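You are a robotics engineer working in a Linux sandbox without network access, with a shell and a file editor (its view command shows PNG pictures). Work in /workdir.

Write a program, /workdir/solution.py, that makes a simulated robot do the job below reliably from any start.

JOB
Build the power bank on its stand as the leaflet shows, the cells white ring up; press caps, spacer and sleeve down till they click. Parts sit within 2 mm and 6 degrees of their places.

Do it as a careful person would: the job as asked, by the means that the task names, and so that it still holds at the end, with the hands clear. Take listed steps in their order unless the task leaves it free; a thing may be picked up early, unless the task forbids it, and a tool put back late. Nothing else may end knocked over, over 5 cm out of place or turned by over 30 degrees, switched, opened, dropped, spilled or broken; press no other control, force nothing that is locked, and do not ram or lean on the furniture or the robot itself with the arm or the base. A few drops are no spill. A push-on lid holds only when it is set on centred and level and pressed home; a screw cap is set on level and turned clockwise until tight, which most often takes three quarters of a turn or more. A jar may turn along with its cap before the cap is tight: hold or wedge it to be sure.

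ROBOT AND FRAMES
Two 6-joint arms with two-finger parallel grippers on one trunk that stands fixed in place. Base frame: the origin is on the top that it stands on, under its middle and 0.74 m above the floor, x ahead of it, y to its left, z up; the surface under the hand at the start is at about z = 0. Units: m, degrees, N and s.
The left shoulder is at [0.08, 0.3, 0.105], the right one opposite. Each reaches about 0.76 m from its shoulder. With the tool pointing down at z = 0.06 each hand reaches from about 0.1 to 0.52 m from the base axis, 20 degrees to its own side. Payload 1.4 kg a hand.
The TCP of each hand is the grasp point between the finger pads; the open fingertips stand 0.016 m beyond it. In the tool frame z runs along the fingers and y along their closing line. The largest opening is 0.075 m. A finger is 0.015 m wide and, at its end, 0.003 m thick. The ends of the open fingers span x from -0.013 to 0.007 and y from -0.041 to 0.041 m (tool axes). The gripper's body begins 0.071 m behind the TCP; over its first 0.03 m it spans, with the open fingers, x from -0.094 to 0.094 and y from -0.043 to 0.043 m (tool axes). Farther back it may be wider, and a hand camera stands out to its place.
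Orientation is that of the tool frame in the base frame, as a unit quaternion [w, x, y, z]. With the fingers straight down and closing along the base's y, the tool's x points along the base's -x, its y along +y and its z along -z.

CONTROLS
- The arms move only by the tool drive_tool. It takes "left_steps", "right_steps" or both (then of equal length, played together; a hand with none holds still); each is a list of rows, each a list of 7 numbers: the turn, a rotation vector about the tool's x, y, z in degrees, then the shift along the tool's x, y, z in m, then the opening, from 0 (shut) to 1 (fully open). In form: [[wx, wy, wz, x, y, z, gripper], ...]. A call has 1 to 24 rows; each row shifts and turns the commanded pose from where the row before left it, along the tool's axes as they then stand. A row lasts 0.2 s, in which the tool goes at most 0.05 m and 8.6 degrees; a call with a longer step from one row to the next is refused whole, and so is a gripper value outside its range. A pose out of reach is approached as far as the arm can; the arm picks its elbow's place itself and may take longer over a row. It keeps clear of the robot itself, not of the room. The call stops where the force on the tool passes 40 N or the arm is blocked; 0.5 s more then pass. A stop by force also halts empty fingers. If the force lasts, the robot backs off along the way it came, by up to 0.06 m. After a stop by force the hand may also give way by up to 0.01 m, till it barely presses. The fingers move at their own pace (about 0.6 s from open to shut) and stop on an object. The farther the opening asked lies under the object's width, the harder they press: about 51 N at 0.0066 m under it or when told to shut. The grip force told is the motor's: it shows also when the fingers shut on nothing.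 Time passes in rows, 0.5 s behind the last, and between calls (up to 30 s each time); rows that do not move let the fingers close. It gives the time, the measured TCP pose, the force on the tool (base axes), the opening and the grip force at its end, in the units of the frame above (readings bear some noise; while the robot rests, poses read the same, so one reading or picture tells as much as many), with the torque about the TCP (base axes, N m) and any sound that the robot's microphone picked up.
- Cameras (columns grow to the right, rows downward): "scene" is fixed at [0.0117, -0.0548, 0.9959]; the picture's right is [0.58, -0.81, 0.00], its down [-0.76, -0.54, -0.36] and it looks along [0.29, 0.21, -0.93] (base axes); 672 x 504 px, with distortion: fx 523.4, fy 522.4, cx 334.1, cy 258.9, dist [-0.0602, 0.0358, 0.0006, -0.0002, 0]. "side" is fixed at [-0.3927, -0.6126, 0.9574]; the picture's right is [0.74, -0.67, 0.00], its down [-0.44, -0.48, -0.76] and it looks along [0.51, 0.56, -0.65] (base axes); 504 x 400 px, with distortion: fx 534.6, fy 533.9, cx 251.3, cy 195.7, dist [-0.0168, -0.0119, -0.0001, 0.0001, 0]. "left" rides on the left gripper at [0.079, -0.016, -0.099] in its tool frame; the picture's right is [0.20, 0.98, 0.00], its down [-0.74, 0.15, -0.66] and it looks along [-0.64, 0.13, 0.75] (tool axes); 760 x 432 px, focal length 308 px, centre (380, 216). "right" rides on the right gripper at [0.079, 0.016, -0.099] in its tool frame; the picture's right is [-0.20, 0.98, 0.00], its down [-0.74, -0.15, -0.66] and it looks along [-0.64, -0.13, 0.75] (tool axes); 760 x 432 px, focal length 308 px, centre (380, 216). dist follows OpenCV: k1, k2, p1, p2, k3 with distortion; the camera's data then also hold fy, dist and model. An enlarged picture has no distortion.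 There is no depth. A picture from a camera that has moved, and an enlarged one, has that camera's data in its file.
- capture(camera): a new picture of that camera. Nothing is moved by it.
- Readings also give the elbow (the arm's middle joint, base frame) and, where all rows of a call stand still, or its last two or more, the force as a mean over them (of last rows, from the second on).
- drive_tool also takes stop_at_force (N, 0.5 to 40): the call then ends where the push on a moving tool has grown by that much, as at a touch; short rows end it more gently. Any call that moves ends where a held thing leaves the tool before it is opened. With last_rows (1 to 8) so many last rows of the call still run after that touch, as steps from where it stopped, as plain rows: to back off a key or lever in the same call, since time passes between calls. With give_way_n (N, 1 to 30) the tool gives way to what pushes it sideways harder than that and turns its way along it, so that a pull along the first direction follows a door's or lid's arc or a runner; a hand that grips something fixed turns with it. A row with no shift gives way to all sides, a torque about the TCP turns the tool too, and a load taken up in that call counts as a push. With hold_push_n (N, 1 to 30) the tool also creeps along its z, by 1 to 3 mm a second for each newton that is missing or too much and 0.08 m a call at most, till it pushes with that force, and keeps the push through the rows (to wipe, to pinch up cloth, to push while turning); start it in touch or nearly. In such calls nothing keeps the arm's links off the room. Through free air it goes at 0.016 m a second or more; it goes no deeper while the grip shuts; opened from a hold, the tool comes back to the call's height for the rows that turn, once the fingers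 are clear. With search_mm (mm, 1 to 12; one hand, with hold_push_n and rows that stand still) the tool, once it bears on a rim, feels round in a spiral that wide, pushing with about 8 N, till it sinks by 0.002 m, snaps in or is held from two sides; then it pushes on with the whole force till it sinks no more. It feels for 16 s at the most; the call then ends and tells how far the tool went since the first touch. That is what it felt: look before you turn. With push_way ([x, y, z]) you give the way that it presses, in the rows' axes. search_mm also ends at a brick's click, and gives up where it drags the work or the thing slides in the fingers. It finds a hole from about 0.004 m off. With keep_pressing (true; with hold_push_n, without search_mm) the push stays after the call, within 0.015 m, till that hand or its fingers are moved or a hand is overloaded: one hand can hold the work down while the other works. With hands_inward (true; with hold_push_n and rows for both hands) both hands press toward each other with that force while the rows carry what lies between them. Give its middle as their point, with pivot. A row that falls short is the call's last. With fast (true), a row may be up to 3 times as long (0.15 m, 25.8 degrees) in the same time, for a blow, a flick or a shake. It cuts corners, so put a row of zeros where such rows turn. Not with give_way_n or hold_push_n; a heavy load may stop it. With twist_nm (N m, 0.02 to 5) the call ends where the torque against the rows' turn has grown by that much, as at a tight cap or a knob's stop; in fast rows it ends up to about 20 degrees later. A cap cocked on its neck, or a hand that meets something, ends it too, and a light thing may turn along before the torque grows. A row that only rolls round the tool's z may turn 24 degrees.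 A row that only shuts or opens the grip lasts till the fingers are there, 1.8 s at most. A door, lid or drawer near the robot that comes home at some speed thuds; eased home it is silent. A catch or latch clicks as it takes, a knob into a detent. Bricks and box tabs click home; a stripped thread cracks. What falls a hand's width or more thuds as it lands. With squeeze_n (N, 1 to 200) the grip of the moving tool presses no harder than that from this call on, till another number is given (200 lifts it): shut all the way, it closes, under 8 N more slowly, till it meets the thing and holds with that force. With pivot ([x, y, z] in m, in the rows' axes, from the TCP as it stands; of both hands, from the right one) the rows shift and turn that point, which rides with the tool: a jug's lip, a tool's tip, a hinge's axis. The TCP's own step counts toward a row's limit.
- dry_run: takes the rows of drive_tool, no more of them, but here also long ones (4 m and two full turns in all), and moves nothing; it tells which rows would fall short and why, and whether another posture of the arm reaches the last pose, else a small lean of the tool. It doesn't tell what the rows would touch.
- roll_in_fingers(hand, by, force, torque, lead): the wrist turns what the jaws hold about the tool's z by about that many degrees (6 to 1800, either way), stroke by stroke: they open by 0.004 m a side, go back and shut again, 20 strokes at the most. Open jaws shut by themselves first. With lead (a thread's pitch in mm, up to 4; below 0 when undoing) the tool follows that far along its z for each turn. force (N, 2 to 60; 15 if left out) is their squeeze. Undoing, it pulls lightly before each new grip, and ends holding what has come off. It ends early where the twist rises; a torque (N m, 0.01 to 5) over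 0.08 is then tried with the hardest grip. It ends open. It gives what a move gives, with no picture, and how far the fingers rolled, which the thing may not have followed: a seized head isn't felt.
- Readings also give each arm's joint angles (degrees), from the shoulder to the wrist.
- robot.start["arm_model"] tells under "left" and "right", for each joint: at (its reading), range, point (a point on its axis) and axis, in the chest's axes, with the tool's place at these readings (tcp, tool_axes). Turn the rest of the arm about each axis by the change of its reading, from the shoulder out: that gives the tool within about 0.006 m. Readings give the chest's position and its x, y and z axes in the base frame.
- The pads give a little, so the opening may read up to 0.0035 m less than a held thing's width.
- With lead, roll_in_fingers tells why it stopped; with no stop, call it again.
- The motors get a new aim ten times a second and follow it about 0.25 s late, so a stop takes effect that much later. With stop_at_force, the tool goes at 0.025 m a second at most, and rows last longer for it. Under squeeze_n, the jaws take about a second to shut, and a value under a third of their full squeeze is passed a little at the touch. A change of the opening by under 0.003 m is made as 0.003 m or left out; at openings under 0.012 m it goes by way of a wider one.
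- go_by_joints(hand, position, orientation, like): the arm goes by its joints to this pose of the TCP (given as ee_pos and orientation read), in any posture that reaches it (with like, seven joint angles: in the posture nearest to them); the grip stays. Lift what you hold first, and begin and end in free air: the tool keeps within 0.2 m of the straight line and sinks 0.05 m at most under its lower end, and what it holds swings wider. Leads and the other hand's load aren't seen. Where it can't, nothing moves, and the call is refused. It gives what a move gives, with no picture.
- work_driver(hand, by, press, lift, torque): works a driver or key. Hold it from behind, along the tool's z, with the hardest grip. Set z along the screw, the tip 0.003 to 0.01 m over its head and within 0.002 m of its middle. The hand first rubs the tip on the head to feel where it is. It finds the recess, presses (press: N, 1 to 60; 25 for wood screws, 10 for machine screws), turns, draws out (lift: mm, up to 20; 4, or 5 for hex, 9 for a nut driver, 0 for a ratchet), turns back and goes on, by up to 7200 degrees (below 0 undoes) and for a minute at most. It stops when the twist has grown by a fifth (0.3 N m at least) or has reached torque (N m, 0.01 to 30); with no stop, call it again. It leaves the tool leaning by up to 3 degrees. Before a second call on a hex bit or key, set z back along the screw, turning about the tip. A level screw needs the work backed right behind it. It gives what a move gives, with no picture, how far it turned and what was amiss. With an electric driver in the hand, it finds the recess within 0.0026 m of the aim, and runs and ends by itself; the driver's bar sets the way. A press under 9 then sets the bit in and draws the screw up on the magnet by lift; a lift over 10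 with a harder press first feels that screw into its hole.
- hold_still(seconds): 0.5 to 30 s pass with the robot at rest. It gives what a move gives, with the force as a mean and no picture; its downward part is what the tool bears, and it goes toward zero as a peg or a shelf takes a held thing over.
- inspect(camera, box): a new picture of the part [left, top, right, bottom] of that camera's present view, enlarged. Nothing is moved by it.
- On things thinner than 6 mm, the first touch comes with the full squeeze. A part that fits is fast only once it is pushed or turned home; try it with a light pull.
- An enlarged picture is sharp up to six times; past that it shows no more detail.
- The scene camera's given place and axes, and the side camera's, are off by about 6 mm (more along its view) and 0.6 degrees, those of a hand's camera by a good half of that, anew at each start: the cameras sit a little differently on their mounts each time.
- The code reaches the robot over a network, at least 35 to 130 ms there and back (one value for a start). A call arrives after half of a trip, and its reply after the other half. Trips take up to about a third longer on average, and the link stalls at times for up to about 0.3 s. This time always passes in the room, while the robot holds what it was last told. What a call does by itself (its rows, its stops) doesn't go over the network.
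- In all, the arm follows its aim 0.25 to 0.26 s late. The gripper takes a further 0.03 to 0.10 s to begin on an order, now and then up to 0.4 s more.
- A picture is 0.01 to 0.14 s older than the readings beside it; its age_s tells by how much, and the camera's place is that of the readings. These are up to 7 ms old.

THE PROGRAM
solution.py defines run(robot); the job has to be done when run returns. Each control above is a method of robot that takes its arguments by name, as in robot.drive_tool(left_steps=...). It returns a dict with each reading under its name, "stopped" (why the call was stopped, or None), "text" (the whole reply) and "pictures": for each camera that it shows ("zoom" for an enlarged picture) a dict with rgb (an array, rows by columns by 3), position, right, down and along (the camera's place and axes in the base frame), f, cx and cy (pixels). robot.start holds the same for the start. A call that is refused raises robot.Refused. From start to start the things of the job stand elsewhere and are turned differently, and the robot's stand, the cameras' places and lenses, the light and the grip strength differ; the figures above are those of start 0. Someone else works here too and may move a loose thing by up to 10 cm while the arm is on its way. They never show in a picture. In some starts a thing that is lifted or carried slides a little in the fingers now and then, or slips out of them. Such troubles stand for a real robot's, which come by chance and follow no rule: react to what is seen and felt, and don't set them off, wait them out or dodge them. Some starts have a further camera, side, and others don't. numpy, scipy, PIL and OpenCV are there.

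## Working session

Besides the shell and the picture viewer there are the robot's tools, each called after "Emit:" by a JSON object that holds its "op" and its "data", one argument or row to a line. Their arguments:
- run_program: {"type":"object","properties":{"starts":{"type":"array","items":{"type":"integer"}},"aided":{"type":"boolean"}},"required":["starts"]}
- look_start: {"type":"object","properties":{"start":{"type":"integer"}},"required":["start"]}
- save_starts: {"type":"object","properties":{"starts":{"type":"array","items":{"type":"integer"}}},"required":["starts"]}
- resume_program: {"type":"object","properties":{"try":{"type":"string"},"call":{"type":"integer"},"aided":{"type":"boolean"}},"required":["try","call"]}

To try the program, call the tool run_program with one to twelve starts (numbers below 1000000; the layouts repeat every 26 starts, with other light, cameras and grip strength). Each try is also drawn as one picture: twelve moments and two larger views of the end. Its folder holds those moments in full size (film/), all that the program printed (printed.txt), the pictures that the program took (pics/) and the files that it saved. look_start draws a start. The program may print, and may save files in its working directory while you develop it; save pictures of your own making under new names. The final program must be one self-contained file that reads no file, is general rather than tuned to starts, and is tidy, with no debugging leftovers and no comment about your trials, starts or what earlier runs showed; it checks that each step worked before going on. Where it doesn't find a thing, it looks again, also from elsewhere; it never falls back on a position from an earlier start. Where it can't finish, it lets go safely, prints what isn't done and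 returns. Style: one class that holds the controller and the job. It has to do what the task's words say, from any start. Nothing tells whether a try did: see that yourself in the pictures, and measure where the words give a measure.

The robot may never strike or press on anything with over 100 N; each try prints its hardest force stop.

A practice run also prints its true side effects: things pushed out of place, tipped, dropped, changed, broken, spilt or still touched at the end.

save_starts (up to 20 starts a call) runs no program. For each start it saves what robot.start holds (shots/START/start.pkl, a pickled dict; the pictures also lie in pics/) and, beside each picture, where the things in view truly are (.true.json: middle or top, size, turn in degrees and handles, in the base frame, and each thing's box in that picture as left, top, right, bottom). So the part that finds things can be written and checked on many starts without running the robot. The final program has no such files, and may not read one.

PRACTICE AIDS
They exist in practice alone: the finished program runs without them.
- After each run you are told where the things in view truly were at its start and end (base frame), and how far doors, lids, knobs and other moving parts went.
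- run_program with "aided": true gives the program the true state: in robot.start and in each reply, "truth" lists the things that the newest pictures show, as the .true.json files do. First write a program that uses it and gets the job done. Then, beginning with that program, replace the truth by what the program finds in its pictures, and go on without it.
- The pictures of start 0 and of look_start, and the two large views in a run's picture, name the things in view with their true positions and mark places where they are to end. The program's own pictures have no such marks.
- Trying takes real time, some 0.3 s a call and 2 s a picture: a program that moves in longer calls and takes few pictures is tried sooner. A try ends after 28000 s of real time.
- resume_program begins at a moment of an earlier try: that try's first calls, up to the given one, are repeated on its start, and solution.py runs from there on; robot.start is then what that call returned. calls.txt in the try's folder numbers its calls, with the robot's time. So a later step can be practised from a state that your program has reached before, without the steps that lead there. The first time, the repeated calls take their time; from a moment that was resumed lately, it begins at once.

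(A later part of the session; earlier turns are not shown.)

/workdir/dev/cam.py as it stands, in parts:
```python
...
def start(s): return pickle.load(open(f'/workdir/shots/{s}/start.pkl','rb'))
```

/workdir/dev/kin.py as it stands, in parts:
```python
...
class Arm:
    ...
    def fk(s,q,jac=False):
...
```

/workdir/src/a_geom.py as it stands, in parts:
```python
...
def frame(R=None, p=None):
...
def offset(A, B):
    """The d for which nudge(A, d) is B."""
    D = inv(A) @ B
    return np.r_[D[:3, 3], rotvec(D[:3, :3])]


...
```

```bash
cd /workdir; cat src/a_geom.py; cat dev/kin.py; cat dev/rig.py
```

```text
"""Builds the power bank on its stand with two soft, camera-guided arms."""
import itertools

import cv2
import numpy as np
from scipy.spatial import ConvexHull
from scipy.spatial.transform import Rotation

MM = 1e-3
DEG = np.pi / 180
EX, EY, EZ = np.eye(3)


# ---------------------------------------------------------------- rigid motions

def rot(v):
    """Rotation matrix of a rotation vector."""
    return cv2.Rodrigues(np.asarray(v, float))[0]


def rotvec(R):
    return Rotation.from_matrix(R).as_rotvec()


def frame(R=None, p=None):
    X = np.eye(4)
    if R is not None:
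        X[:3, :3] = R
    if p is not None:
        X[:3, 3] = p
    return X


def shift(x=0.0, y=0.0, z=0.0):
    return frame(p=(x, y, z))


def turn(axis, angle):
    return frame(rot(axis * angle))


def flat(x, y, z, yaw):
    return frame(rot(EZ * yaw), (x, y, z))


def inv(X):
    return frame(X[:3, :3].T, -X[:3, :3].T @ X[:3, 3])


def apply(X, points):
    return np.asarray(points) @ X[:3, :3].T + X[:3, 3]


def nudge(X, d):
    """X shifted by d[:3] and turned by d[3:], both along its own axes."""
    return X @ frame(rot(d[3:]), d[:3])


def offset(A, B):
    """The d for which nudge(A, d) is B."""
    D = inv(A) @ B
    return np.r_[D[:3, 3], rotvec(D[:3, :3])]


def yaw_of(X):
    return np.arctan2(X[1, 0], X[0, 0])


def tilt_of(X):
    return np.arccos(np.clip(X[2, 2], -1, 1))


def unit(v):
    return v / np.maximum(np.linalg.norm(v, axis=-1, keepdims=True), 1e-12)


# ---------------------------------------------------------------- shapes (given in mm)

def rounded(length, width, radius, z, x=0.0, y=0.0, steps=4):
    """Level outline of a rectangle with rounded corners."""
    points = []
    for k, (sx, sy) in enumerate(((1, 1), (-1, 1), (-1, -1), (1, -1))):
        a = (k + np.linspace(0, 1, steps + 1)) * np.pi / 2
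        points.append(np.c_[x + sx * (length / 2 - radius) + radius * np.cos(a),
                            y + sy * (width / 2 - radius) + radius * np.sin(a), np.full(len(a), z)])
    return np.vstack(points) * MM


def disc(radius, z, x=0.0, y=0.0, steps=20, phase=0.0):
    a = (np.arange(steps) + phase) * 2 * np.pi / steps
    return np.c_[x + radius * np.cos(a), y + radius * np.sin(a), np.full(steps, z)] * MM


def slab(length, width, radius, z0, z1, bevel=0.0, x=0.0, y=0.0, steps=4):
    """Corner points of an upright prism whose upper and lower edges are bevelled."""
    rings = [(0, z0 + bevel), (0, z1 - bevel)]
    if bevel:
        rings += [(0.3 * bevel, z0 + 0.3 * bevel), (0.3 * bevel, z1 - 0.3 * bevel), (bevel, z0), (bevel, z1)]
    return np.vstack([rounded(length - 2 * d, width - 2 * d, max(radius - d, 0.01), z, x, y, steps)
                      for d, z in rings])


def planes(points):
    """Bounding planes (outward normal, offset) of the convex hull of the points."""
    return np.unique(ConvexHull(points, qhull_options='QJ').equations.round(6), axis=0)


def moved_planes(X, eq):
    n = eq[:, :3] @ X[:3, :3].T
    return np.c_[n, eq[:, 3] - n @ X[:3, 3]]


def hidden(eye, points, eq, margin):
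    """Which points lie behind or in a convex body, grown by the margin, as seen from the eye."""
    start = eq[:, :3] @ eye + eq[:, 3] - margin
    rate = (points - eye) @ eq[:, :3].T
    t = -start / np.where(np.abs(rate) < 1e-12, 1e-12, rate)
    enter = np.where(rate < 0, t, 0).max(axis=1)
    leave = np.where(rate >= 0, t, 1).min(axis=1)
    return enter < np.minimum(leave, 1)
import numpy as np, pickle
from scipy.spatial.transform import Rotation as Ro
def rot(v):
    v=np.asarray(v,float); a=np.linalg.norm(v)
    if a<1e-12: return np.eye(3)
    k=v/a; K=np.array([[0,-k[2],k[1]],[k[2],0,-k[0]],[-k[1],k[0],0]])
    return np.eye(3)+np.sin(a)*K+(1-np.cos(a))*K@K
def rv(R): return Ro.from_matrix(R).as_rotvec()
def T(R=None,p=None):
    M=np.eye(4)
    if R is not None: M[:3,:3]=R
    if p is not None: M[:3,3]=p
    return M
J=[0,1,3,4,5,6]
class Arm:
    def __init__(s,start,h):
        m=start['arm_model'][h]; c=np.array(start['chest position'])
        s.q0=np.radians(m['at'])[J]; s.lim=np.radians(m['range'])[J]
        s.pt=np.array(m['point'])[J]+c; s.ax=np.array(m['axis'])[J]; s.ax/=np.linalg.norm(s.ax,axis=1)[:,None]
        s.T0=T(Ro.from_matrix(np.array(m['tool_axes']).T).as_matrix(),np.array(m['tcp'])+c)
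    def fk(s,q,jac=False):
        M=np.eye(4); P=[];A=[]
        for i in range(6):
            P.append(M[:3,:3]@s.pt[i]+M[:3,3]);A.append(M[:3,:3]@s.ax[i])
            R=rot(s.ax[i]*(q[i]-s.q0[i])); M=M@T(R,s.pt[i]-R@s.pt[i])
        M=M@s.T0
        if not jac: return M
        P=np.array(P);A=np.array(A)
        return M,np.vstack([np.cross(A,M[:3,3]-P).T,A.T]),P
    def ik(s,G,q=None):
        q=s.q0.copy() if q is None else q.copy()
        for it in range(60):
            M,Jc,_=s.fk(q,True)
            e=np.r_[G[:3,3]-M[:3,3],rv(G[:3,:3]@M[:3,:3].T)]
            if np.linalg.norm(e)<1e-5: return q
            W=np.array([1,1,1,.2,.2,.2]); Jw=Jc*W[:,None]
            d=np.linalg.solve(Jw.T@Jw+1e-5*np.eye(6),Jw.T@(e*W)); q+=d*min(1,.4/np.abs(d).max())
        return None
def down(yaw): return rot([0,0,yaw])@np.diag([-1.,1,-1])
import numpy as np, cv2, time, pickle
from kin import *
np.set_printoptions(precision=4,suppress=True,linewidth=200)
def pose(r,h):
    w,x,y,z=r[h+'_orientation']; return T(Ro.from_quat([x,y,z,w]).as_matrix(),r[h+'_ee_pos'])
class Rig:
    def __init__(s,robot):
        s.robot=robot; s.r=robot.start; s.arm={h:Arm(robot.start,h) for h in ('left','right')}
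        s.cmd={h:pose(s.r,h) for h in s.arm}; s.g={h:1. for h in s.arm}; s.log=[]; s.n=0
    def q(s,h):
        return s.arm[h].ik(pose(s.r,h),np.radians(s.r[h+'_joint angles'])[J])
    def drive(s,h,poses,**kw):
        rows=[]; c=s.cmd[h]
        for P in poses:
            D=np.linalg.inv(c)@P; rows.append([*map(float,np.degrees(rv(D[:3,:3]))),*map(float,D[:3,3]),s.g[h]]); c=P
        for i in range(0,len(rows),24):
            s.r=s.robot.drive_tool(**{h+'_steps':rows[i:i+24]},**kw)
            if s.r['stopped']: print('STOP',s.r['stopped']); s.cmd[h]=pose(s.r,h); return s.r
        s.cmd[h]=c
        s.log.append(('move',h,c,{k:v for k,v in s.r.items() if k not in('pictures','truth')}))
        return s.r
    def line(s,A,B,dp=.03,da=7):
        w=rv(B[:3,:3]@A[:3,:3].T); n=int(max(1,np.ceil(np.linalg.norm(B[:3,3]-A[:3,3])/dp),np.ceil(np.degrees(np.linalg.norm(w))/da)))
        return [T(rot(w*t)@A[:3,:3],A[:3,3]+t*(B[:3,3]-A[:3,3])) for t in np.arange(1,n+1)/n]
    def go(s,h,G,**kw): return s.drive(h,s.line(s.cmd[h],G)+[G],**kw)
    def goq(s,h,q):
        a=s.arm[h]; q0=a.ik(s.cmd[h],s.q(h)); n=int(np.ceil(np.abs(q-q0).max()/np.radians(3.5)))+1
        return s.drive(h,[a.fk(q0+(q-q0)*t) for t in np.arange(1,n+1)/n]+[a.fk(q)])
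    def shot(s,cam,tag,P=None,half=None,box=None):
        if P is None and box is None: c=s.robot.capture(camera=cam)['pictures'][cam]; s.last=c
        else:
            if box is None:
                from cam import project
                u,v=project(s.last,P); half=min(half,215); u=np.clip(u,half*760/432,760-half*760/432); v=np.clip(v,half,432-half); box=[u-half*760/432,v-half,u+half*760/432,v+half]
                box=[float(np.clip(b,0,l)) for b,l in zip(box,(760,432,760,432))]
            c=s.robot.inspect(camera=cam,box=box)['pictures']['zoom']
        s.log.append(('pic',cam,tag,c,{k:v for k,v in s.r.items() if k not in('pictures','truth')}))
        return c
    def save(s,name='log.pkl'): pickle.dump(s.log,open(name,'wb'))
def tool(h,p,j6,tilt):
    b=np.array([.06,.3 if h=='left' else -.3]); a=np.arctan2(p[1]-b[1],p[0]-b[0])
    return T(rot([0,0,a])@rot([0,-np.radians(tilt),0])@down(np.radians(j6)),p)
```

```bash
cd /workdir; cat dev/fit0.py; cat dev/shapes0.py; cat dev/cam.py; cat dev/tr.py; cat dev/mont.py
```

```text
# first edge fitter, for measuring shapes
import sys; sys.path.insert(0,'/workdir/src')
from a_geom import *
import pickle
np.set_printoptions(precision=3,suppress=True,linewidth=200)
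def view(c):
    R=Rotation.from_matrix(np.c_[c['right'],c['down'],c['along']]).as_matrix()
    return dict(img=c['rgb'].astype(np.float32),X=frame(R,c['position']),f=c['f'],cx=c['cx']-.5,cy=c['cy']-.5)
def pix(v,P): return P[...,:2]/P[...,2:]*v['f']+[v['cx'],v['cy']]
def samples(v,X,feats,step=5):
    """X cam<-obj. feats: list of (kind,points,weights). returns index triples"""
    out=[]
    for fi,(kind,pts,w) in enumerate(feats):
        C=apply(X,pts); u=pix(v,C)
        if kind=='hull': idx=cv2.convexHull(u.astype(np.float32),returnPoints=False)[:,0]
        else: idx=np.arange(len(pts))
        a,b=idx,np.roll(idx,-1); ua,ub=u[a],u[b]
        sg=np.sign(np.sum(ua[:,0]*ub[:,1]-ua[:,1]*ub[:,0]))
        d=ub-ua; ln=np.linalg.norm(d,axis=1); cum=np.r_[0,np.cumsum(ln)]
        n=max(8,int(cum[-1]/step)); s=(np.arange(n)+.5)*cum[-1]/n
        k=np.searchsorted(cum,s)-1; t=(s-cum[k])/ln[k]
        za,zb=C[a[k],2],C[b[k],2]; t=t*za/(t*za+(1-t)*zb)
        nr=sg*np.c_[d[k,1],-d[k,0]]/ln[k,None]
        out.append(np.c_[np.full(n,fi),a[k],b[k],t,nr])
    return np.vstack(out)
def pts_of(S,feats):
    off=np.r_[0,np.cumsum([len(f[1]) for f in feats])]; A=np.vstack([f[1] for f in feats])
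    o=off[S[:,0].astype(int)]; return A[o+S[:,1].astype(int)]*(1-S[:,3:4])+A[o+S[:,2].astype(int)]*S[:,3:4]
def search(v,u,n,W,R,minq=4):
    k=np.arange(-R-2,R+3); t=np.c_[-n[:,1],n[:,0]]
    prof=0
    for s in (-1.5,0,1.5):
        m=(u[:,None]+k[None,:,None]*n[:,None]+s*t[:,None]).astype(np.float32)
        prof=prof+cv2.remap(v['img'],m[...,0],m[...,1],cv2.INTER_LINEAR,borderMode=cv2.BORDER_REPLICATE)/3
    g=(prof[:,:-4]+2*prof[:,1:-3]-2*prof[:,3:-1]-prof[:,4:])/6
    e=np.where(np.any(W!=0,axis=1)[:,None],np.einsum('ijk,ik->ij',g,W),np.linalg.norm(g,axis=2))
    kk=k[2:-2]; sc=e*np.exp(-.5*(kk/(R*.8))**2); sc[:,0]=sc[:,-1]=-1
    sc[:,1:-1][(e[:,1:-1]<e[:,:-2])|(e[:,1:-1]<e[:,2:])]=-1
    j=np.clip(sc.argmax(1),1,len(kk)-2); i=np.arange(len(u)); a,b,c=e[i,j-1],e[i,j],e[i,j+1]
    d=kk[j]+np.clip(.5*(a-c)/np.minimum(a-2*b+c,-1e-6),-.5,.5)
    H,Wd=v['img'].shape[:2]
    ok=(sc[i,j]>0)&(b>minq)&(u[:,0]>3)&(u[:,0]<Wd-4)&(u[:,1]>3)&(u[:,1]<H-4)
    return d,ok
def fingermask(v,u):
    m=u.astype(np.float32)[:,None]
    if 'fm' not in v: return np.zeros(len(u),bool)
    return cv2.remap(v['fm'],m[...,0],m[...,1],cv2.INTER_NEAREST)[:,0]>0
def measure(v,X,feats,R,step=5,occ=()):
    S=samples(v,X,feats,step); P=pts_of(S,feats); u=pix(v,apply(X,P)); n=S[:,4:6]
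    W=np.array([f[2] for f in feats],float)[S[:,0].astype(int)]
    d,ok=search(v,u,n,W,R); ok&=~fingermask(v,u)
    eye=inv(X)[:3,3]
    for eq,which in occ: ok&=~(hidden(eye,P,eq,.0003)&np.isin(S[:,0],which))
    return S[ok],(u+d[:,None]*n)[ok],len(S)
def coarse(v,X,feats,R,yaws=(0,)):
    sm=cv2.GaussianBlur(v['img'],(0,0),2); gx=cv2.Sobel(sm,-1,1,0)/8; gy=cv2.Sobel(sm,-1,0,1)/8; H,Wd=sm.shape[:2]; best=None
    for y in yaws:
      for sc in (.94,1,1.06):
        X1=X@turn(EZ,y); X1[:3,3]*=sc
        S=samples(v,X1,feats,12); u=pix(v,apply(X1,pts_of(S,feats))); n=S[:,4:6]; W=np.array([f[2] for f in feats],float)[S[:,0].astype(int)]
        d=np.stack(np.meshgrid(np.arange(-R,R+1,3),np.arange(-R,R+1,3)),-1).reshape(-1,2)
        m=np.round(u[:,None]+d[None]).astype(int); x=np.clip(m[...,0],0,Wd-1); yy=np.clip(m[...,1],0,H-1)
        g=-(gx[yy,x]*n[:,None,:1]+gy[yy,x]*n[:,None,1:])
        e=np.where(np.any(W!=0,axis=1)[:,None],np.einsum('ijk,ik->ij',g,W),np.linalg.norm(g,axis=2))
        s=np.clip(e,-2,4).mean(0); k=s.argmax()
        if best is None or s[k]>best[0]: best=(s[k],X1,d[k])
    _,X1,d=best; c=pix(v,X1[:3,3]); r0=unit(X1[:3,3]); r1=unit(np.r_[(c+d-[v['cx'],v['cy']])/v['f'],1])
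    return frame(rot(np.cross(r0,r1)))@X1
def fit(v,X,feats,Rs=(10,6,4,3,3),occ=(),prior=(.02,.15)):
    X0=X.copy(); Wp=1/np.repeat(prior,3)
    for R in Rs:
        S,m,N=measure(v,X,feats,R,occ=occ); P=pts_of(S,feats); n=S[:,4:6]
        for it in range(4):
            C=apply(X,P); r=np.sum((m-pix(v,C))*n,1)
            g=np.c_[n,-np.sum(n*C[:,:2],1)/C[:,2]]*v['f']/C[:,2:]@X[:3,:3]
            Jc=np.c_[g,np.cross(P,g)]; w=1/(1+(r/max(R/5,.5))**2)**2/4
            A=Jc.T@(Jc*w[:,None])+np.diag(Wp**2); X=nudge(X,np.linalg.solve(A,Jc.T@(w*r)+Wp**2*offset(X,X0)))
    return X,np.mean(np.abs(r)<1)*len(r)/N,np.sqrt(np.sum(w*r*r)/w.sum()),np.sqrt(np.diag(np.linalg.inv(A)))
def draw(v,X,feats,k=1,im=None,col=(0,255,255)):
    if im is None: im=cv2.resize(v['img'].astype(np.uint8)[...,::-1],None,fx=k,fy=k,interpolation=cv2.INTER_CUBIC)
    S=samples(v,X,feats,4); u=(pix(v,apply(X,pts_of(S,feats)))+.5)*k-.5
    for p in np.round(u).astype(int):
        if 0<=p[0]<im.shape[1] and 0<=p[1]<im.shape[0]: im[p[1],p[0]]=col
    return im
def crop(v,X,im,half,k=1):
    c=((pix(v,X[:3,3]))*k).astype(int); return cv2.getRectSubPix(im,(2*half[0],2*half[1]),(float(c[0]),float(c[1])))
from fit0 import *
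from scipy.optimize import least_squares
from scipy.sparse import lil_matrix
XS=np.arange(-2,3)*21.
def stand(p): return [('hull',slab(150,p['W'],p['r'],0,p['h'],p['b']),(-.3,-.7,1))]+([('loop',rounded(p['Lo'],p['Wo'],p['ro'],p['zo']),(.5,.5,0)),('loop',rounded(p['Li'],p['Wi'],p['ri'],p['zi']),(-.5,-.5,0))])
def plate(p): return [('hull',slab(p['L'],p['W'],p['r'],0,p['h']),(1,-.6,-.4))]+[('hull',np.vstack([disc(p['r0'],p['h'],x),disc(p['r1'],3,x)]),(-.9,.1,.8)) for x in XS]
def bridge(p): return [('hull',np.vstack([slab(p['L'],p['W'],p['r'],0,p['h'],p['b'])]),(1,-1,0))]+[('loop',rounded(p['tl'],p['tw'],1,p['h']+.1,x),(0,.5,.5)) for x in XS]
def board(p): return [('hull',slab(p['L'],p['W'],p['r'],0,1.6),(-1,.6,0))]+[('loop',disc(p['hr'],1.6,x),(1,-.6,0)) for x in (-47,47)]+[('hull',slab(p['ul'],p['uw'],.3,1.6,p['uh'],0,x*p['ux']),(1,-.8,0)) for x in (-1,1)]
def foot(p): return [('hull',np.vstack([slab(113.4,p['W'],p['r'],0,p['h'],p['b']),slab(p['L2'],p['W2'],p['r2'],5,p['h2'],.3)]),(-.4,-.4,-.2))]
def dust(p): return [('hull',slab(20,p['W'],p['r'],9-p['h'],9,p['b']),(1,-.4,-.6))]
SH=dict(steel=(stand,dict(W=80,r=3,h=15,b=.8,Lo=121,Wo=37,ro=17,zo=16,Li=115,Wi=31,ri=14,zi=16)),
 copper=(plate,dict(L=105.3,W=21.4,r=9.5,h=1,r0=6,r1=5.3)),
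 red=(bridge,dict(L=110,W=26,r=11.5,h=10,b=.6,tl=6,tw=12)),
 green=(board,dict(L=102,W=19,r=6,hr=2,ul=14,uw=6.5,uh=9,ux=26)),
 black=(foot,dict(W=29.4,r=13,h=4,b=.8,L2=110,W2=26,r2=11.5,h2=10)),
 orange=(dust,dict(W=12,r=2,h=4,b=.6)))
def fm(v):
    im=cv2.GaussianBlur(v['img'],(0,0),1); m=((im.max(2)<95)&(im.max(2)-im.min(2)<22)).astype(np.uint8)
    # finger cones in tool frame
    return m
def fingers(v,Xtool,w):
    m=np.zeros(v['img'].shape[:2],np.uint8)
    for s in (-1,1):
        P=np.array([[x,s*(w/2*1e3+y),z] for z,xs,ys in ((19,(-6,5),(-3,6)),(-5,(-12,12),(-3,11)),(-60,(-30,30),(-3,34))) for x in xs for y in ys])*MM
        u=pix(v,apply(inv(v['X'])@Xtool,P)); cv2.fillConvexPoly(m,cv2.convexHull(u.astype(np.float32)).astype(np.int32),1)
    v['fm']=m
def refine(fn,p,obs,sig=1.,rounds=3):
    keys=list(p); p0=np.array([p[k] for k in keys],float); pv=p0.copy()
    for rd in range(rounds):
        F=fn(dict(zip(keys,pv))); M=[measure(o['v'],o['X'],F,3,step=6) for o in obs]
        def res(x):
            F=fn(dict(zip(keys,x[:len(keys)]))); out=[]
            for i,(o,(S,m,_)) in enumerate(zip(obs,M)):
                X=nudge(o['X'],x[len(keys)+6*i:][:6]*[MM,MM,MM,DEG,DEG,DEG]); out.append(np.sum((m-pix(o['v'],apply(X,pts_of(S,F))))*S[:,4:6],1))
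            return np.r_[np.concatenate(out),(x[:len(keys)]-p0)/sig*.5,x[len(keys):]*.01]
        r=least_squares(res,np.r_[pv,np.zeros(6*len(obs))],loss='cauchy',f_scale=.5,max_nfev=12)
        pv=r.x[:len(keys)]
        for i,o in enumerate(obs): o['X']=nudge(o['X'],r.x[len(keys)+6*i:][:6]*[MM,MM,MM,DEG,DEG,DEG])
    sd=np.sqrt(np.diag(np.linalg.inv(r.jac.T@r.jac)))[:len(keys)]*.5
    print('  ',' '.join(f'{k}={a:.2f}({b:.2f})' for k,a,b in zip(keys,pv,sd)),'mad',np.median(np.abs(r.fun)).round(3))
    return dict(zip(keys,pv))
import numpy as np, cv2, pickle
def project(c,P):
    d=np.asarray(P,float)-c['position']; z=d@c['along']; x=d@c['right']/z; y=d@c['down']/z
    k=c.get('dist')
    if k is not None:
        r2=x*x+y*y; s=1+r2*(k[0]+r2*(k[1]+r2*k[4]))
        x,y=x*s+2*k[2]*x*y+k[3]*(r2+2*x*x),y*s+k[2]*(r2+2*y*y)+2*k[3]*x*y
    return np.stack([c['cx']+c['f']*x,c['cy']+c.get('fy',c['f'])*y],-1)
def rect(c,x0,x1,y0,y1,res,z=0):
    X,Y=np.meshgrid(np.arange(x1,x0,-res),np.arange(y1,y0,-res),indexing='ij')
    uv=project(c,np.stack([X,Y,X*0+z],-1)).astype(np.float32)
    return cv2.remap(c['rgb'],uv[...,0],uv[...,1],cv2.INTER_LINEAR)
def start(s): return pickle.load(open(f'/workdir/shots/{s}/start.pkl','rb'))
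import json,glob
def truth(s):
    T=[]
    for f in glob.glob(f'/workdir/shots/{s}/pics/*.true.json'):
        for t in json.load(open(f))['things']:
            if not any(t['name']==u['name'] and t['centre']==u['centre'] for u in T): T.append(t)
    return T
import cv2, numpy as np, sys
def mont(ims, cols, out=None, labels=None):
    h=max(i.shape[0] for i in ims); w=max(i.shape[1] for i in ims)
    rows=(len(ims)+cols-1)//cols
    M=np.zeros((rows*h,cols*w,3),np.uint8)
    for k,i in enumerate(ims):
        if i.ndim==2: i=cv2.cvtColor(i,cv2.COLOR_GRAY2BGR)
        y,x=(k//cols)*h,(k%cols)*w
        M[y:y+i.shape[0],x:x+i.shape[1]]=i
        if labels is not None: cv2.putText(M,str(labels[k]),(x+4,y+16),0,0.55,(0,255,255),1,cv2.LINE_AA)
    if out: cv2.imwrite(out,M)
    return M
```

View /workdir/start0/pics/000_scene.png

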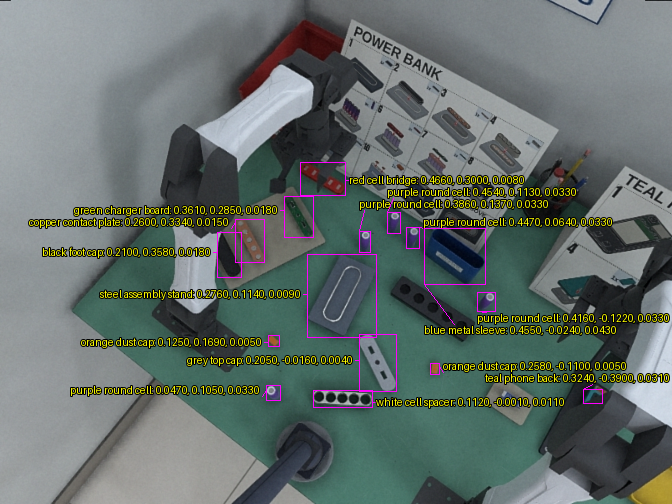

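View /workdir/start0/pics/000_left.png

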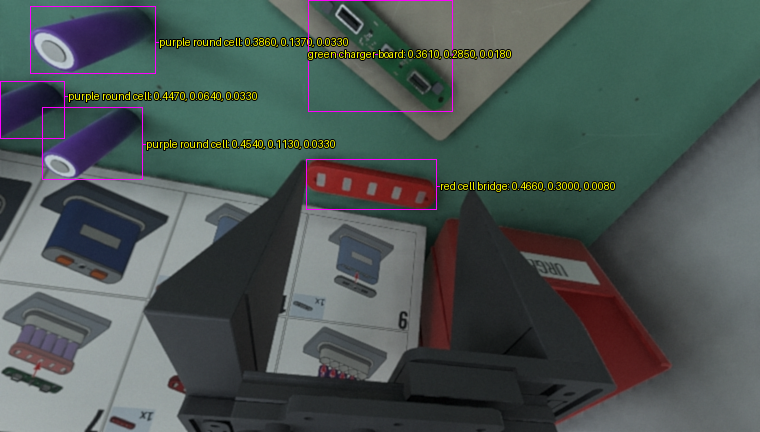

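```bash
cd /workdir; ls v | head -100; ls runs/008_start8; cat solution.py; cat shots/0/pics/000_scene.true.json | head -c 2500
```

```text
a.png
b.png
c.png
m0.png
m6.png
calls.txt
film
film.png
log.pkl
pics
printed.txt
solution.py
import sys; sys.path.insert(0,'/workdir/dev')
from rig import *
def run(robot):
    g=Rig(robot)
    try: body(robot,g)
    finally: g.save()
def body(robot,g):
    h='left'; a=g.arm[h]
    g.goq(h,a.ik(tool(h,[.264,.1,.11],0,0)))
    q0=a.ik(tool(h,[.264,.1,.06],-45,0)); g.goq(h,q0)
    db=np.radians([.45,1.0,.8,.5,.55,.45])
    g.drive(h,[a.fk(q0+db*s*np.array([1,1,-1,1,1,1])) for s in [2.5*(-.8)**k for k in range(10)]+[0]])
    bias=q0-g.q(h)
    for j in range(6):
        for sg in (1,-1):
            for m in (.75,1,1.25,1.5,1.75,2,2.25,2.5,2.75,3):
                for rep in range(2):
                    qc=g.q(h)+bias; q=qc.copy(); q[j]+=sg*m*db[j]; g.drive(h,[a.fk(q),a.fk(qc),a.fk(qc),a.fk(qc)]); g.log.append(('pulse',j,sg*m))
    for k in range(6):
        g.g[h]=[.5,.2,.1,0,.3,1][k]; g.drive(h,[g.cmd[h]]*4); print(g.r['left_width'],g.r['left_finger_force'],g.r['left_ee_pos'])
{"time_s": 0.0, "things": [{"name": "steel assembly stand", "centre": [0.276, 0.114, 0.009], "size": [0.15, 0.08, 0.018], "yaw": -171.0, "tilt": 0, "foot_top_z": [0.0, 0.018], "box": [307, 254, 376, 337]}, {"name": "copper contact plate", "centre": [0.26, 0.334, 0.015], "size": [0.105, 0.021, 0.003], "yaw": -116.0, "tilt": 0, "foot_top_z": [0.013, 0.016], "box": [235, 219, 264, 262]}, {"name": "purple round cell", "centre": [0.047, 0.105, 0.033], "size": [0.018, 0.018, 0.065], "yaw": 92.0, "tilt": 0, "foot_top_z": [0.0, 0.065], "box": [266, 385, 280, 400]}, {"name": "purple round cell", "centre": [0.416, -0.122, 0.033], "size": [0.018, 0.018, 0.065], "yaw": -12.0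, "tilt": 0, "foot_top_z": [0.0, 0.065], "box": [477, 292, 495, 311]}, {"name": "purple round cell", "centre": [0.447, 0.064, 0.033], "size": [0.018, 0.018, 0.065], "yaw": 91.0, "tilt": 0, "foot_top_z": [0.0, 0.065], "box": [406, 227, 419, 248]}, {"name": "purple round cell", "centre": [0.386, 0.137, 0.033], "size": [0.018, 0.018, 0.065], "yaw": 151.0, "tilt": 0, "foot_top_z": [0.0, 0.065], "box": [359, 231, 370, 252]}, {"name": "purple round cell", "centre": [0.454, 0.113, 0.033], "size": [0.018, 0.018, 0.065], "yaw": 128.0, "tilt": 0, "foot_top_z": [0.0, 0.065], "box": [387, 212, 400, 233]}, {"name": "red cell bridge", "centre": [0.466, 0.3, 0.008], "size": [0.11, 0.026, 0.015], "yaw": -89.0, "tilt": 0, "foot_top_z": [0.0, 0.015], "box": [300, 162, 345, 195]}, {"name": "green charger board", "centre": [0.361, 0.285, 0.018], "size": [0.102, 0.019, 0.01], "yaw": -116.0, "tilt": 0, "foot_top_z": [0.013, 0.023], "box": [284, 196, 313, 237]}, {"name": "black foot cap", "centre": [0.21, 0.358, 0.018], "size": [0.113, 0.029, 0.01], "yaw": -116.0, "tilt": 0, "foot_top_z": [0.013, 0.023], "box": [217, 232, 241, 277]}, {"name": "white cell spacer", "centre": [0.112, -0.001, 0.011], "size": [0.106, 0.022, 0.022], "yaw": -58.0, "tilt": 0, "foot_top_z": [0.0, 0.022], "box": [313, 390, 372, 407]}, {"name": "blue metal sleeve", "centre": [0.455, -0.024, 0.043], "size": [0.113, 0.029, 0.086], "yaw": -94.0, "tilt": 0, "foot_top_z": [0.0, 0.086], "box": [424, 228, 485, 284]}, {"name": "grey top cap", "centre": [0.205, -0.016, 0.004], "size": [0.113, 0.029, 0.007], "yaw": -119.0, "tilt": 0, "foot_top_z": [0.0, 0.007], "box": [359, 334, 396, 391]}, {"name": "orange dust cap", "centre": [0.258, -0.11, 0.005], "size": [0.02, 0.012, 0.009], "yaw": 24.0, "tilt": 0, "foot_top_z": [0.0, 0.009],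 "box": [430, 363, 439, 374]
```

```bash
cd /workdir/dev; cat > /tmp/a.py <<'E'
import sys; sys.path.insert(0,'/workdir/dev')
from rig import *
from cam import start
for s in (0,19):
  st=start(s)
  for h in ('left','right'):
    a=Arm(st,h); print(s,h,st['arm_model'][h]['at'],st['chest position'],st['chest axes'])
    q=np.radians([0,0,90,0,90,0]); M,Jc,P=a.fk(q,True); print(M); print(np.c_[P,Jc[3:].T]); print(np.degrees(a.lim).T)
print({k:(v if k!='rgb' else v.shape) for k,v in st['pictures']['left'].items()})
print({k:(v if k!='rgb' else v.shape) for k,v in st['pictures']['scene'].items()})
print(st.keys())
E
python3 /tmp/a.py
```

```text
0 left [0.52, 25.17, 0.0, 76.11, 79.36, 89.39, 0.75] [-0.0, -0.0001, 0.1051] [[1.0, 0.0, 0.0], [0.0, 1.0, 0.0], [0.0, 0.0, 1.0]]
[[-0.0001  0.0001  1.      0.5653]
 [ 0.      1.     -0.0001  0.2999]
 [-1.      0.     -0.0001  0.3852]
 [ 0.      0.      0.      1.    ]]
[[ 0.06    0.2999  0.0642  0.      0.     -1.    ]
 [ 0.08    0.2999  0.1051  0.      1.      0.    ]
 [ 0.08    0.2999  0.3692  0.      1.      0.    ]
 [ 0.325   0.2999  0.4292  0.      1.      0.    ]
 [ 0.3991  0.2998  0.4686  0.0001 -0.      1.    ]
 [ 0.4343  0.2999  0.4291 -1.      0.0001  0.0001]]
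[[-148.  -88.    2.  -88.    2. -118.]
 [ 173.  118.  175.   88.  178.  118.]]
0 right [0.55, 25.9, 0.0, 73.59, 81.73, 89.47, 0.89] [-0.0, -0.0001, 0.1051] [[1.0, 0.0, 0.0], [0.0, 1.0, 0.0], [0.0, 0.0, 1.0]]
[[ 0.      0.      1.      0.5653]
 [ 0.0001  1.     -0.     -0.3002]
 [-1.      0.0001  0.      0.3851]
 [ 0.      0.      0.      1.    ]]
[[ 0.06   -0.3001  0.0642  0.      0.      1.    ]
 [ 0.08   -0.3001  0.1051 -0.      1.      0.    ]
 [ 0.08   -0.3001  0.3691 -0.      1.      0.    ]
 [ 0.325  -0.3001  0.4291 -0.      1.      0.    ]
 [ 0.3989 -0.3001  0.4686 -0.     -0.     -1.    ]
 [ 0.4343 -0.3001  0.4292  1.     -0.     -0.    ]]
[[-148.  -88.    2.  -88.    2. -118.]
 [ 173.  118.  175.   88.  178.  118.]]
19 left [-62.47, 22.18, 0.0, 81.7, 76.17, 90.54, -61.4] [-0.0001, -0.0, 0.105] [[1.0, 0.0, 0.0], [0.0, 1.0, 0.0], [0.0, 0.0, 1.0]]
[[ 0.0001  0.0001  1.      0.5652]
 [ 0.0001  1.     -0.0001  0.3   ]
 [-1.      0.0001  0.0001  0.385 ]
 [ 0.      0.      0.      1.    ]]
[[ 0.0599  0.3     0.0641  0.      0.     -1.    ]
 [ 0.0799  0.2999  0.105   0.0001  1.      0.    ]
 [ 0.0799  0.3     0.369   0.0001  1.      0.    ]
 [ 0.3249  0.3     0.4291  0.0001  1.     -0.    ]
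 [ 0.3989  0.2999  0.4685 -0.0001  0.      1.    ]
 [ 0.4342  0.2999  0.429  -1.      0.0001 -0.0001]]
[[-148.  -88.    2.  -88.    2. -118.]
 [ 173.  118.  175.   88.  178.  118.]]
19 right [0.46, 25.85, 0.0, 73.64, 81.73, 89.42, 0.29] [-0.0001, -0.0, 0.105] [[1.0, 0.0, 0.0], [0.0, 1.0, 0.0], [0.0, 0.0, 1.0]]
[[ 0.0001 -0.      1.      0.5652]
 [ 0.      1.      0.     -0.3   ]
 [-1.      0.      0.0001  0.385 ]
 [ 0.      0.      0.      1.    ]]
[[ 0.0599 -0.3     0.0641  0.      0.      1.    ]
 [ 0.0799 -0.3     0.105   0.      1.      0.    ]
 [ 0.0799 -0.3     0.369   0.      1.     -0.    ]
 [ 0.3249 -0.3     0.429   0.      1.     -0.    ]
 [ 0.3988 -0.3     0.4685  0.0001 -0.     -1.    ]
 [ 0.4341 -0.3     0.4291  1.      0.      0.0001]]
[[-148.  -88.    2.  -88.    2. -118.]
 [ 173.  118.  175.   88.  178.  118.]]
{'position': array([0.1092, 0.6108, 0.2094]), 'right': array([-0.2192,  0.9757,  0.0042]), 'down': array([0.7423, 0.164 , 0.6498]), 'along': array([ 0.6333,  0.1456, -0.7601]), 'f': 307.6, 'cx': 380.0, 'cy': 216.0, 'age_s': 0.049, 'rgb': (432, 760, 3)}
{'position': array([-0.0326,  0.4369,  1.1765]), 'right': array([-0.2295, -0.9733,  0.    ]), 'down': array([-0.9457,  0.223 , -0.2367]), 'along': array([ 0.2304, -0.0543, -0.9716]), 'f': 424.8, 'cx': 334.1, 'cy': 258.9, 'fy': 424.0, 'dist': array([-0.0602,  0.0358,  0.0006, -0.0002,  0.    ]), 'model': 'radial', 'age_s': 0.041, 'rgb': (504, 672, 3)}
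dict_keys(['stopped', 'text', 'clock', 'left_ee_pos', 'left_orientation', 'left_contact_force', 'left_torque', 'left_width', 'left_finger_force', 'left_joint angles', 'left_elbow', 'right_ee_pos', 'right_orientation', 'right_contact_force', 'right_torque', 'right_width', 'right_finger_force', 'right_joint angles', 'right_elbow', 'chest position', 'chest axes', 'pictures', 'arm_model'])
```

```bash
cd /workdir; cat > src/b_arm.py <<'E'


# ---------------------------------------------------------------- the arms

UPPER_ARM, FOREARM, WRIST_LINK = 0.264, np.array([0.245, 0.0, 0.06]), 0.074
SHOULDER = np.array([0.02, 0.0, 0.1051])
WRIST_TO_TCP = np.array([0.044, 0.0, 0.1662])
TOOL_AT_ZERO = np.array([[0.0, 0.0, 1.0], [0.0, 1.0, 0.0], [-1.0, 0.0, 0.0]])
BASES = {'left': np.array([0.06, 0.3, 0.0]), 'right': np.array([0.06, -0.3, 0.0])}
LIMITS = np.array([[-145, -86, -84, -87, -86, -116], [145, 115, 82, 87, 86, 116]]) * DEG


def about(axis, angle):
    """Rotation matrices about the x (0), y (1) or z (2) axis for an array of angles."""
    R = np.zeros(np.shape(angle) + (3, 3))
    i, j = (axis + 1) % 3, (axis + 2) % 3
    R[..., axis, axis] = 1
    R[..., i, i] = R[..., j, j] = np.cos(angle)
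    R[..., j, i] = np.sin(angle)
    R[..., i, j] = -R[..., j, i]
    return R


def chain(base, q):
    """Tool poses and the shoulder, elbow, forearm end and wrist points for arrays of joint angles."""
    q = np.asarray(q)
    R = about(2, q[..., 0])
    joints = [base + R @ SHOULDER]
    for k, link in ((1, EZ * UPPER_ARM), (2, FOREARM), (3, EX * WRIST_LINK)):
        R = R @ about(1, q[..., k])
        joints.append(joints[-1] + R @ link)
    R = R @ about(2, q[..., 4]) @ about(0, q[..., 5]) @ TOOL_AT_ZERO
    X = np.zeros(q.shape[:-1] + (4, 4))
    X[..., :3, :3], X[..., :3, 3], X[..., 3, 3] = R, joints[-1] + R @ WRIST_TO_TCP, 1
    return X, np.stack(joints, -2)


def forward(base, q):
    return chain(base, q)[0]


def inverse(base, X):
    """Joint angles (elbow up) for arrays of tool poses; NaN where the arm is too short."""
    R = X[..., :3, :3]
    w = X[..., :3, 3] - R @ WRIST_TO_TCP - base
    q1 = np.arctan2(w[..., 1], w[..., 0])
    M = about(2, -q1) @ R @ TOOL_AT_ZERO.T
    pitch = np.arctan2(-M[..., 2, 0], M[..., 0, 0])
    a = np.hypot(w[..., 0], w[..., 1]) - WRIST_LINK * np.cos(pitch) - SHOULDER[0]
    b = w[..., 2] + WRIST_LINK * np.sin(pitch) - SHOULDER[2]
    fore = np.linalg.norm(FOREARM)
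    c = (a * a + b * b - UPPER_ARM ** 2 - fore ** 2) / (2 * UPPER_ARM * fore)
    bend = np.arccos(np.where(np.abs(c) < 0.98, c, np.nan))
    q2 = np.arctan2(a, b) - np.arctan2(fore * np.sin(bend), UPPER_ARM + fore * np.cos(bend))
    q3 = bend - np.arctan2(FOREARM[0], FOREARM[2])
    return np.stack([q1, q2, q3, pitch - q2 - q3, np.arcsin(np.clip(M[..., 1, 0], -1, 1)),
                     np.arctan2(-M[..., 1, 2], M[..., 1, 1])], -1)


def slack(q):
    """Distance of the joint angles from their nearest limit; negative where they are out of reach."""
    return np.nan_to_num(np.minimum(q - LIMITS[0], LIMITS[1] - q).min(-1), nan=-1.0)


def jacobian(base, q):
    """Motion of the tool along and about its own axes for each joint."""
    X = forward(base, np.vstack([q, q + 1e-5 * np.eye(6)]))
    return np.array([offset(X[0], Y) for Y in X[1:]]).T / 1e-5
E
cat > dev/rig2.py <<'E'
import sys,glob,pickle,time
for f in ('a_geom','b_arm'): exec(open(f'/workdir/src/{f}.py').read())
np.set_printoptions(precision=3,suppress=True,linewidth=200)
def pose(r,h):
    w,x,y,z=r[h+'_orientation']; return frame(Rotation.from_quat([x,y,z,w]).as_matrix(),r[h+'_ee_pos'])
def down(yaw): return rot([0,0,yaw])@np.diag([-1.,1,-1])
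def tool(h,p,j6=0,tilt=0):
    b=BASES[h]; a=np.arctan2(p[1]-b[1],p[0]-b[0])
    return frame(rot([0,0,a])@rot([0,-np.radians(tilt),0])@down(np.radians(j6)),p)
class Rig:
    def __init__(s,robot):
        s.robot=robot; s.r=robot.start; s.cmd={h:s.q(h) for h in BASES}; s.g={h:1. for h in BASES}; s.log=[]
    def q(s,h): return inverse(BASES[h],pose(s.r,h))
    def ik(s,h,X): return inverse(BASES[h],X)
    def fk(s,h,q): return forward(BASES[h],q)
    def send(s,h,qs,**kw):
        rows=[]; c=s.fk(h,s.cmd[h])
        for q in qs:
            P=s.fk(h,q); d=offset(c,P); rows.append([*map(float,d[3:]/DEG),*map(float,d[:3]),s.g[h]]); c=P
        for i in range(0,len(rows),24):
            s.r=s.robot.drive_tool(**{h+'_steps':rows[i:i+24]},**kw)
            if 'out of reach' in s.r['text']: print('REACH',s.r['text'])
            if s.r['stopped']: print('STOP',s.r['stopped']); s.cmd[h]=s.q(h); break
        else: s.cmd[h]=np.array(qs[-1])
        s.log.append(('move',h,s.cmd[h].copy(),{k:v for k,v in s.r.items() if k not in('pictures',)}))
        return s.r
    def path(s,h,a,b,dp=.045,da=8):
        n=1
        while True:
            qs=a+(b-a)*np.arange(n+1)[:,None]/n; X=s.fk(h,qs); d=np.array([offset(A,B) for A,B in zip(X,X[1:])])
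            if np.linalg.norm(d[:,:3],axis=1).max()<dp and np.linalg.norm(d[:,3:],axis=1).max()<da*DEG: return list(qs[1:])
            n+=1
    def goq(s,h,*qq,**kw):
        qs=[];a=s.cmd[h]
        for b in qq: qs+=s.path(h,a,b); a=b
        return s.send(h,qs,**kw)
    def go(s,h,*XX,**kw): return s.goq(h,*[s.ik(h,X) for X in XX],**kw)
    def shot(s,cam,tag,box=None):
        c=s.robot.capture(camera=cam)['pictures'][cam] if box is None else s.robot.inspect(camera=cam,box=[float(b) for b in box])['pictures']['zoom']
        s.log.append(('pic',cam,tag,c,{k:v for k,v in s.r.items() if k not in('pictures',)})); return c
    def save(s,name='log.pkl'): pickle.dump(s.log,open(name,'wb'))
E
cat > solution.py <<'E'
import sys; sys.path.insert(0,'/workdir/dev')
from rig2 import *
def run(robot):
    g=Rig(robot); print('t0',time.time())
    try: body(robot,g)
    finally: g.save(); print('t1',time.time())
def body(robot,g):
    h='left'; rng=np.random.default_rng(0)
    g.go(h,tool(h,[.264,.1,.11]))
    q0=g.ik(h,tool(h,[.264,.1,.06],-45)); g.goq(h,q0)
    sg=np.array([1,1,-1,1,1,1])
    for name,back,mid in (('a',3,[]),('b',2,[]),('c',3,[.5,.2])):
        E=[]
        for k in range(8):
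            q=q0+rng.uniform(-.5,.5,6)*DEG
            g.goq(h,q-back*sg*DEG,q-back*sg*DEG,*[q-m*back*sg*DEG for m in mid],q,q); E.append((g.q(h)-q)/DEG)
        print(name,np.mean(E,0),np.std(E,0))
    g.g[h]=0; g.go(h,tool(h,[.264,.1,.04],-45)); g.goq(h,g.cmd[h],g.cmd[h],g.cmd[h])
    for z in np.arange(36,-16,-2):
        g.go(h,tool(h,[.264,.1,z*MM],-45)); r=g.r
        print(z,np.array(r['left_ee_pos'])*1e3,r['left_contact_force'],(g.q(h)-g.cmd[h])/DEG)
        if r['left_contact_force'][2]>28 or r['stopped']: break
        if z in(20,10,0): g.shot(h,'touch%d'%z,[270,130,510,266])
    g.shot(h,'touch',[270,130,510,266]); print(g.r['text'])
    g.go(h,tool(h,[.264,.1,.06],-45))
E
python3 - <<'E'
import sys; sys.path.insert(0,'/workdir/dev')
from rig2 import *
from cam import start
st=start(19)
for h in BASES:
    q=inverse(BASES[h],pose(st,h)); print(q/DEG,st[h+'_joint angles'],offset(forward(BASES[h],q),pose(st,h)))
E
```

```text
[62.468 22.142 -8.203 76.074  0.512 61.322] [-62.5, 22.2, 0.0, 81.7, 76.2, 90.5, -61.4] [ 0. -0. -0.  0.  0. -0.]
[  0.48   25.811 -16.257  81.588   0.58    0.245] [0.5, 25.8, 0.0, 73.6, 81.7, 89.4, 0.3] [ 0.  0.  0. -0. -0. -0.]
```

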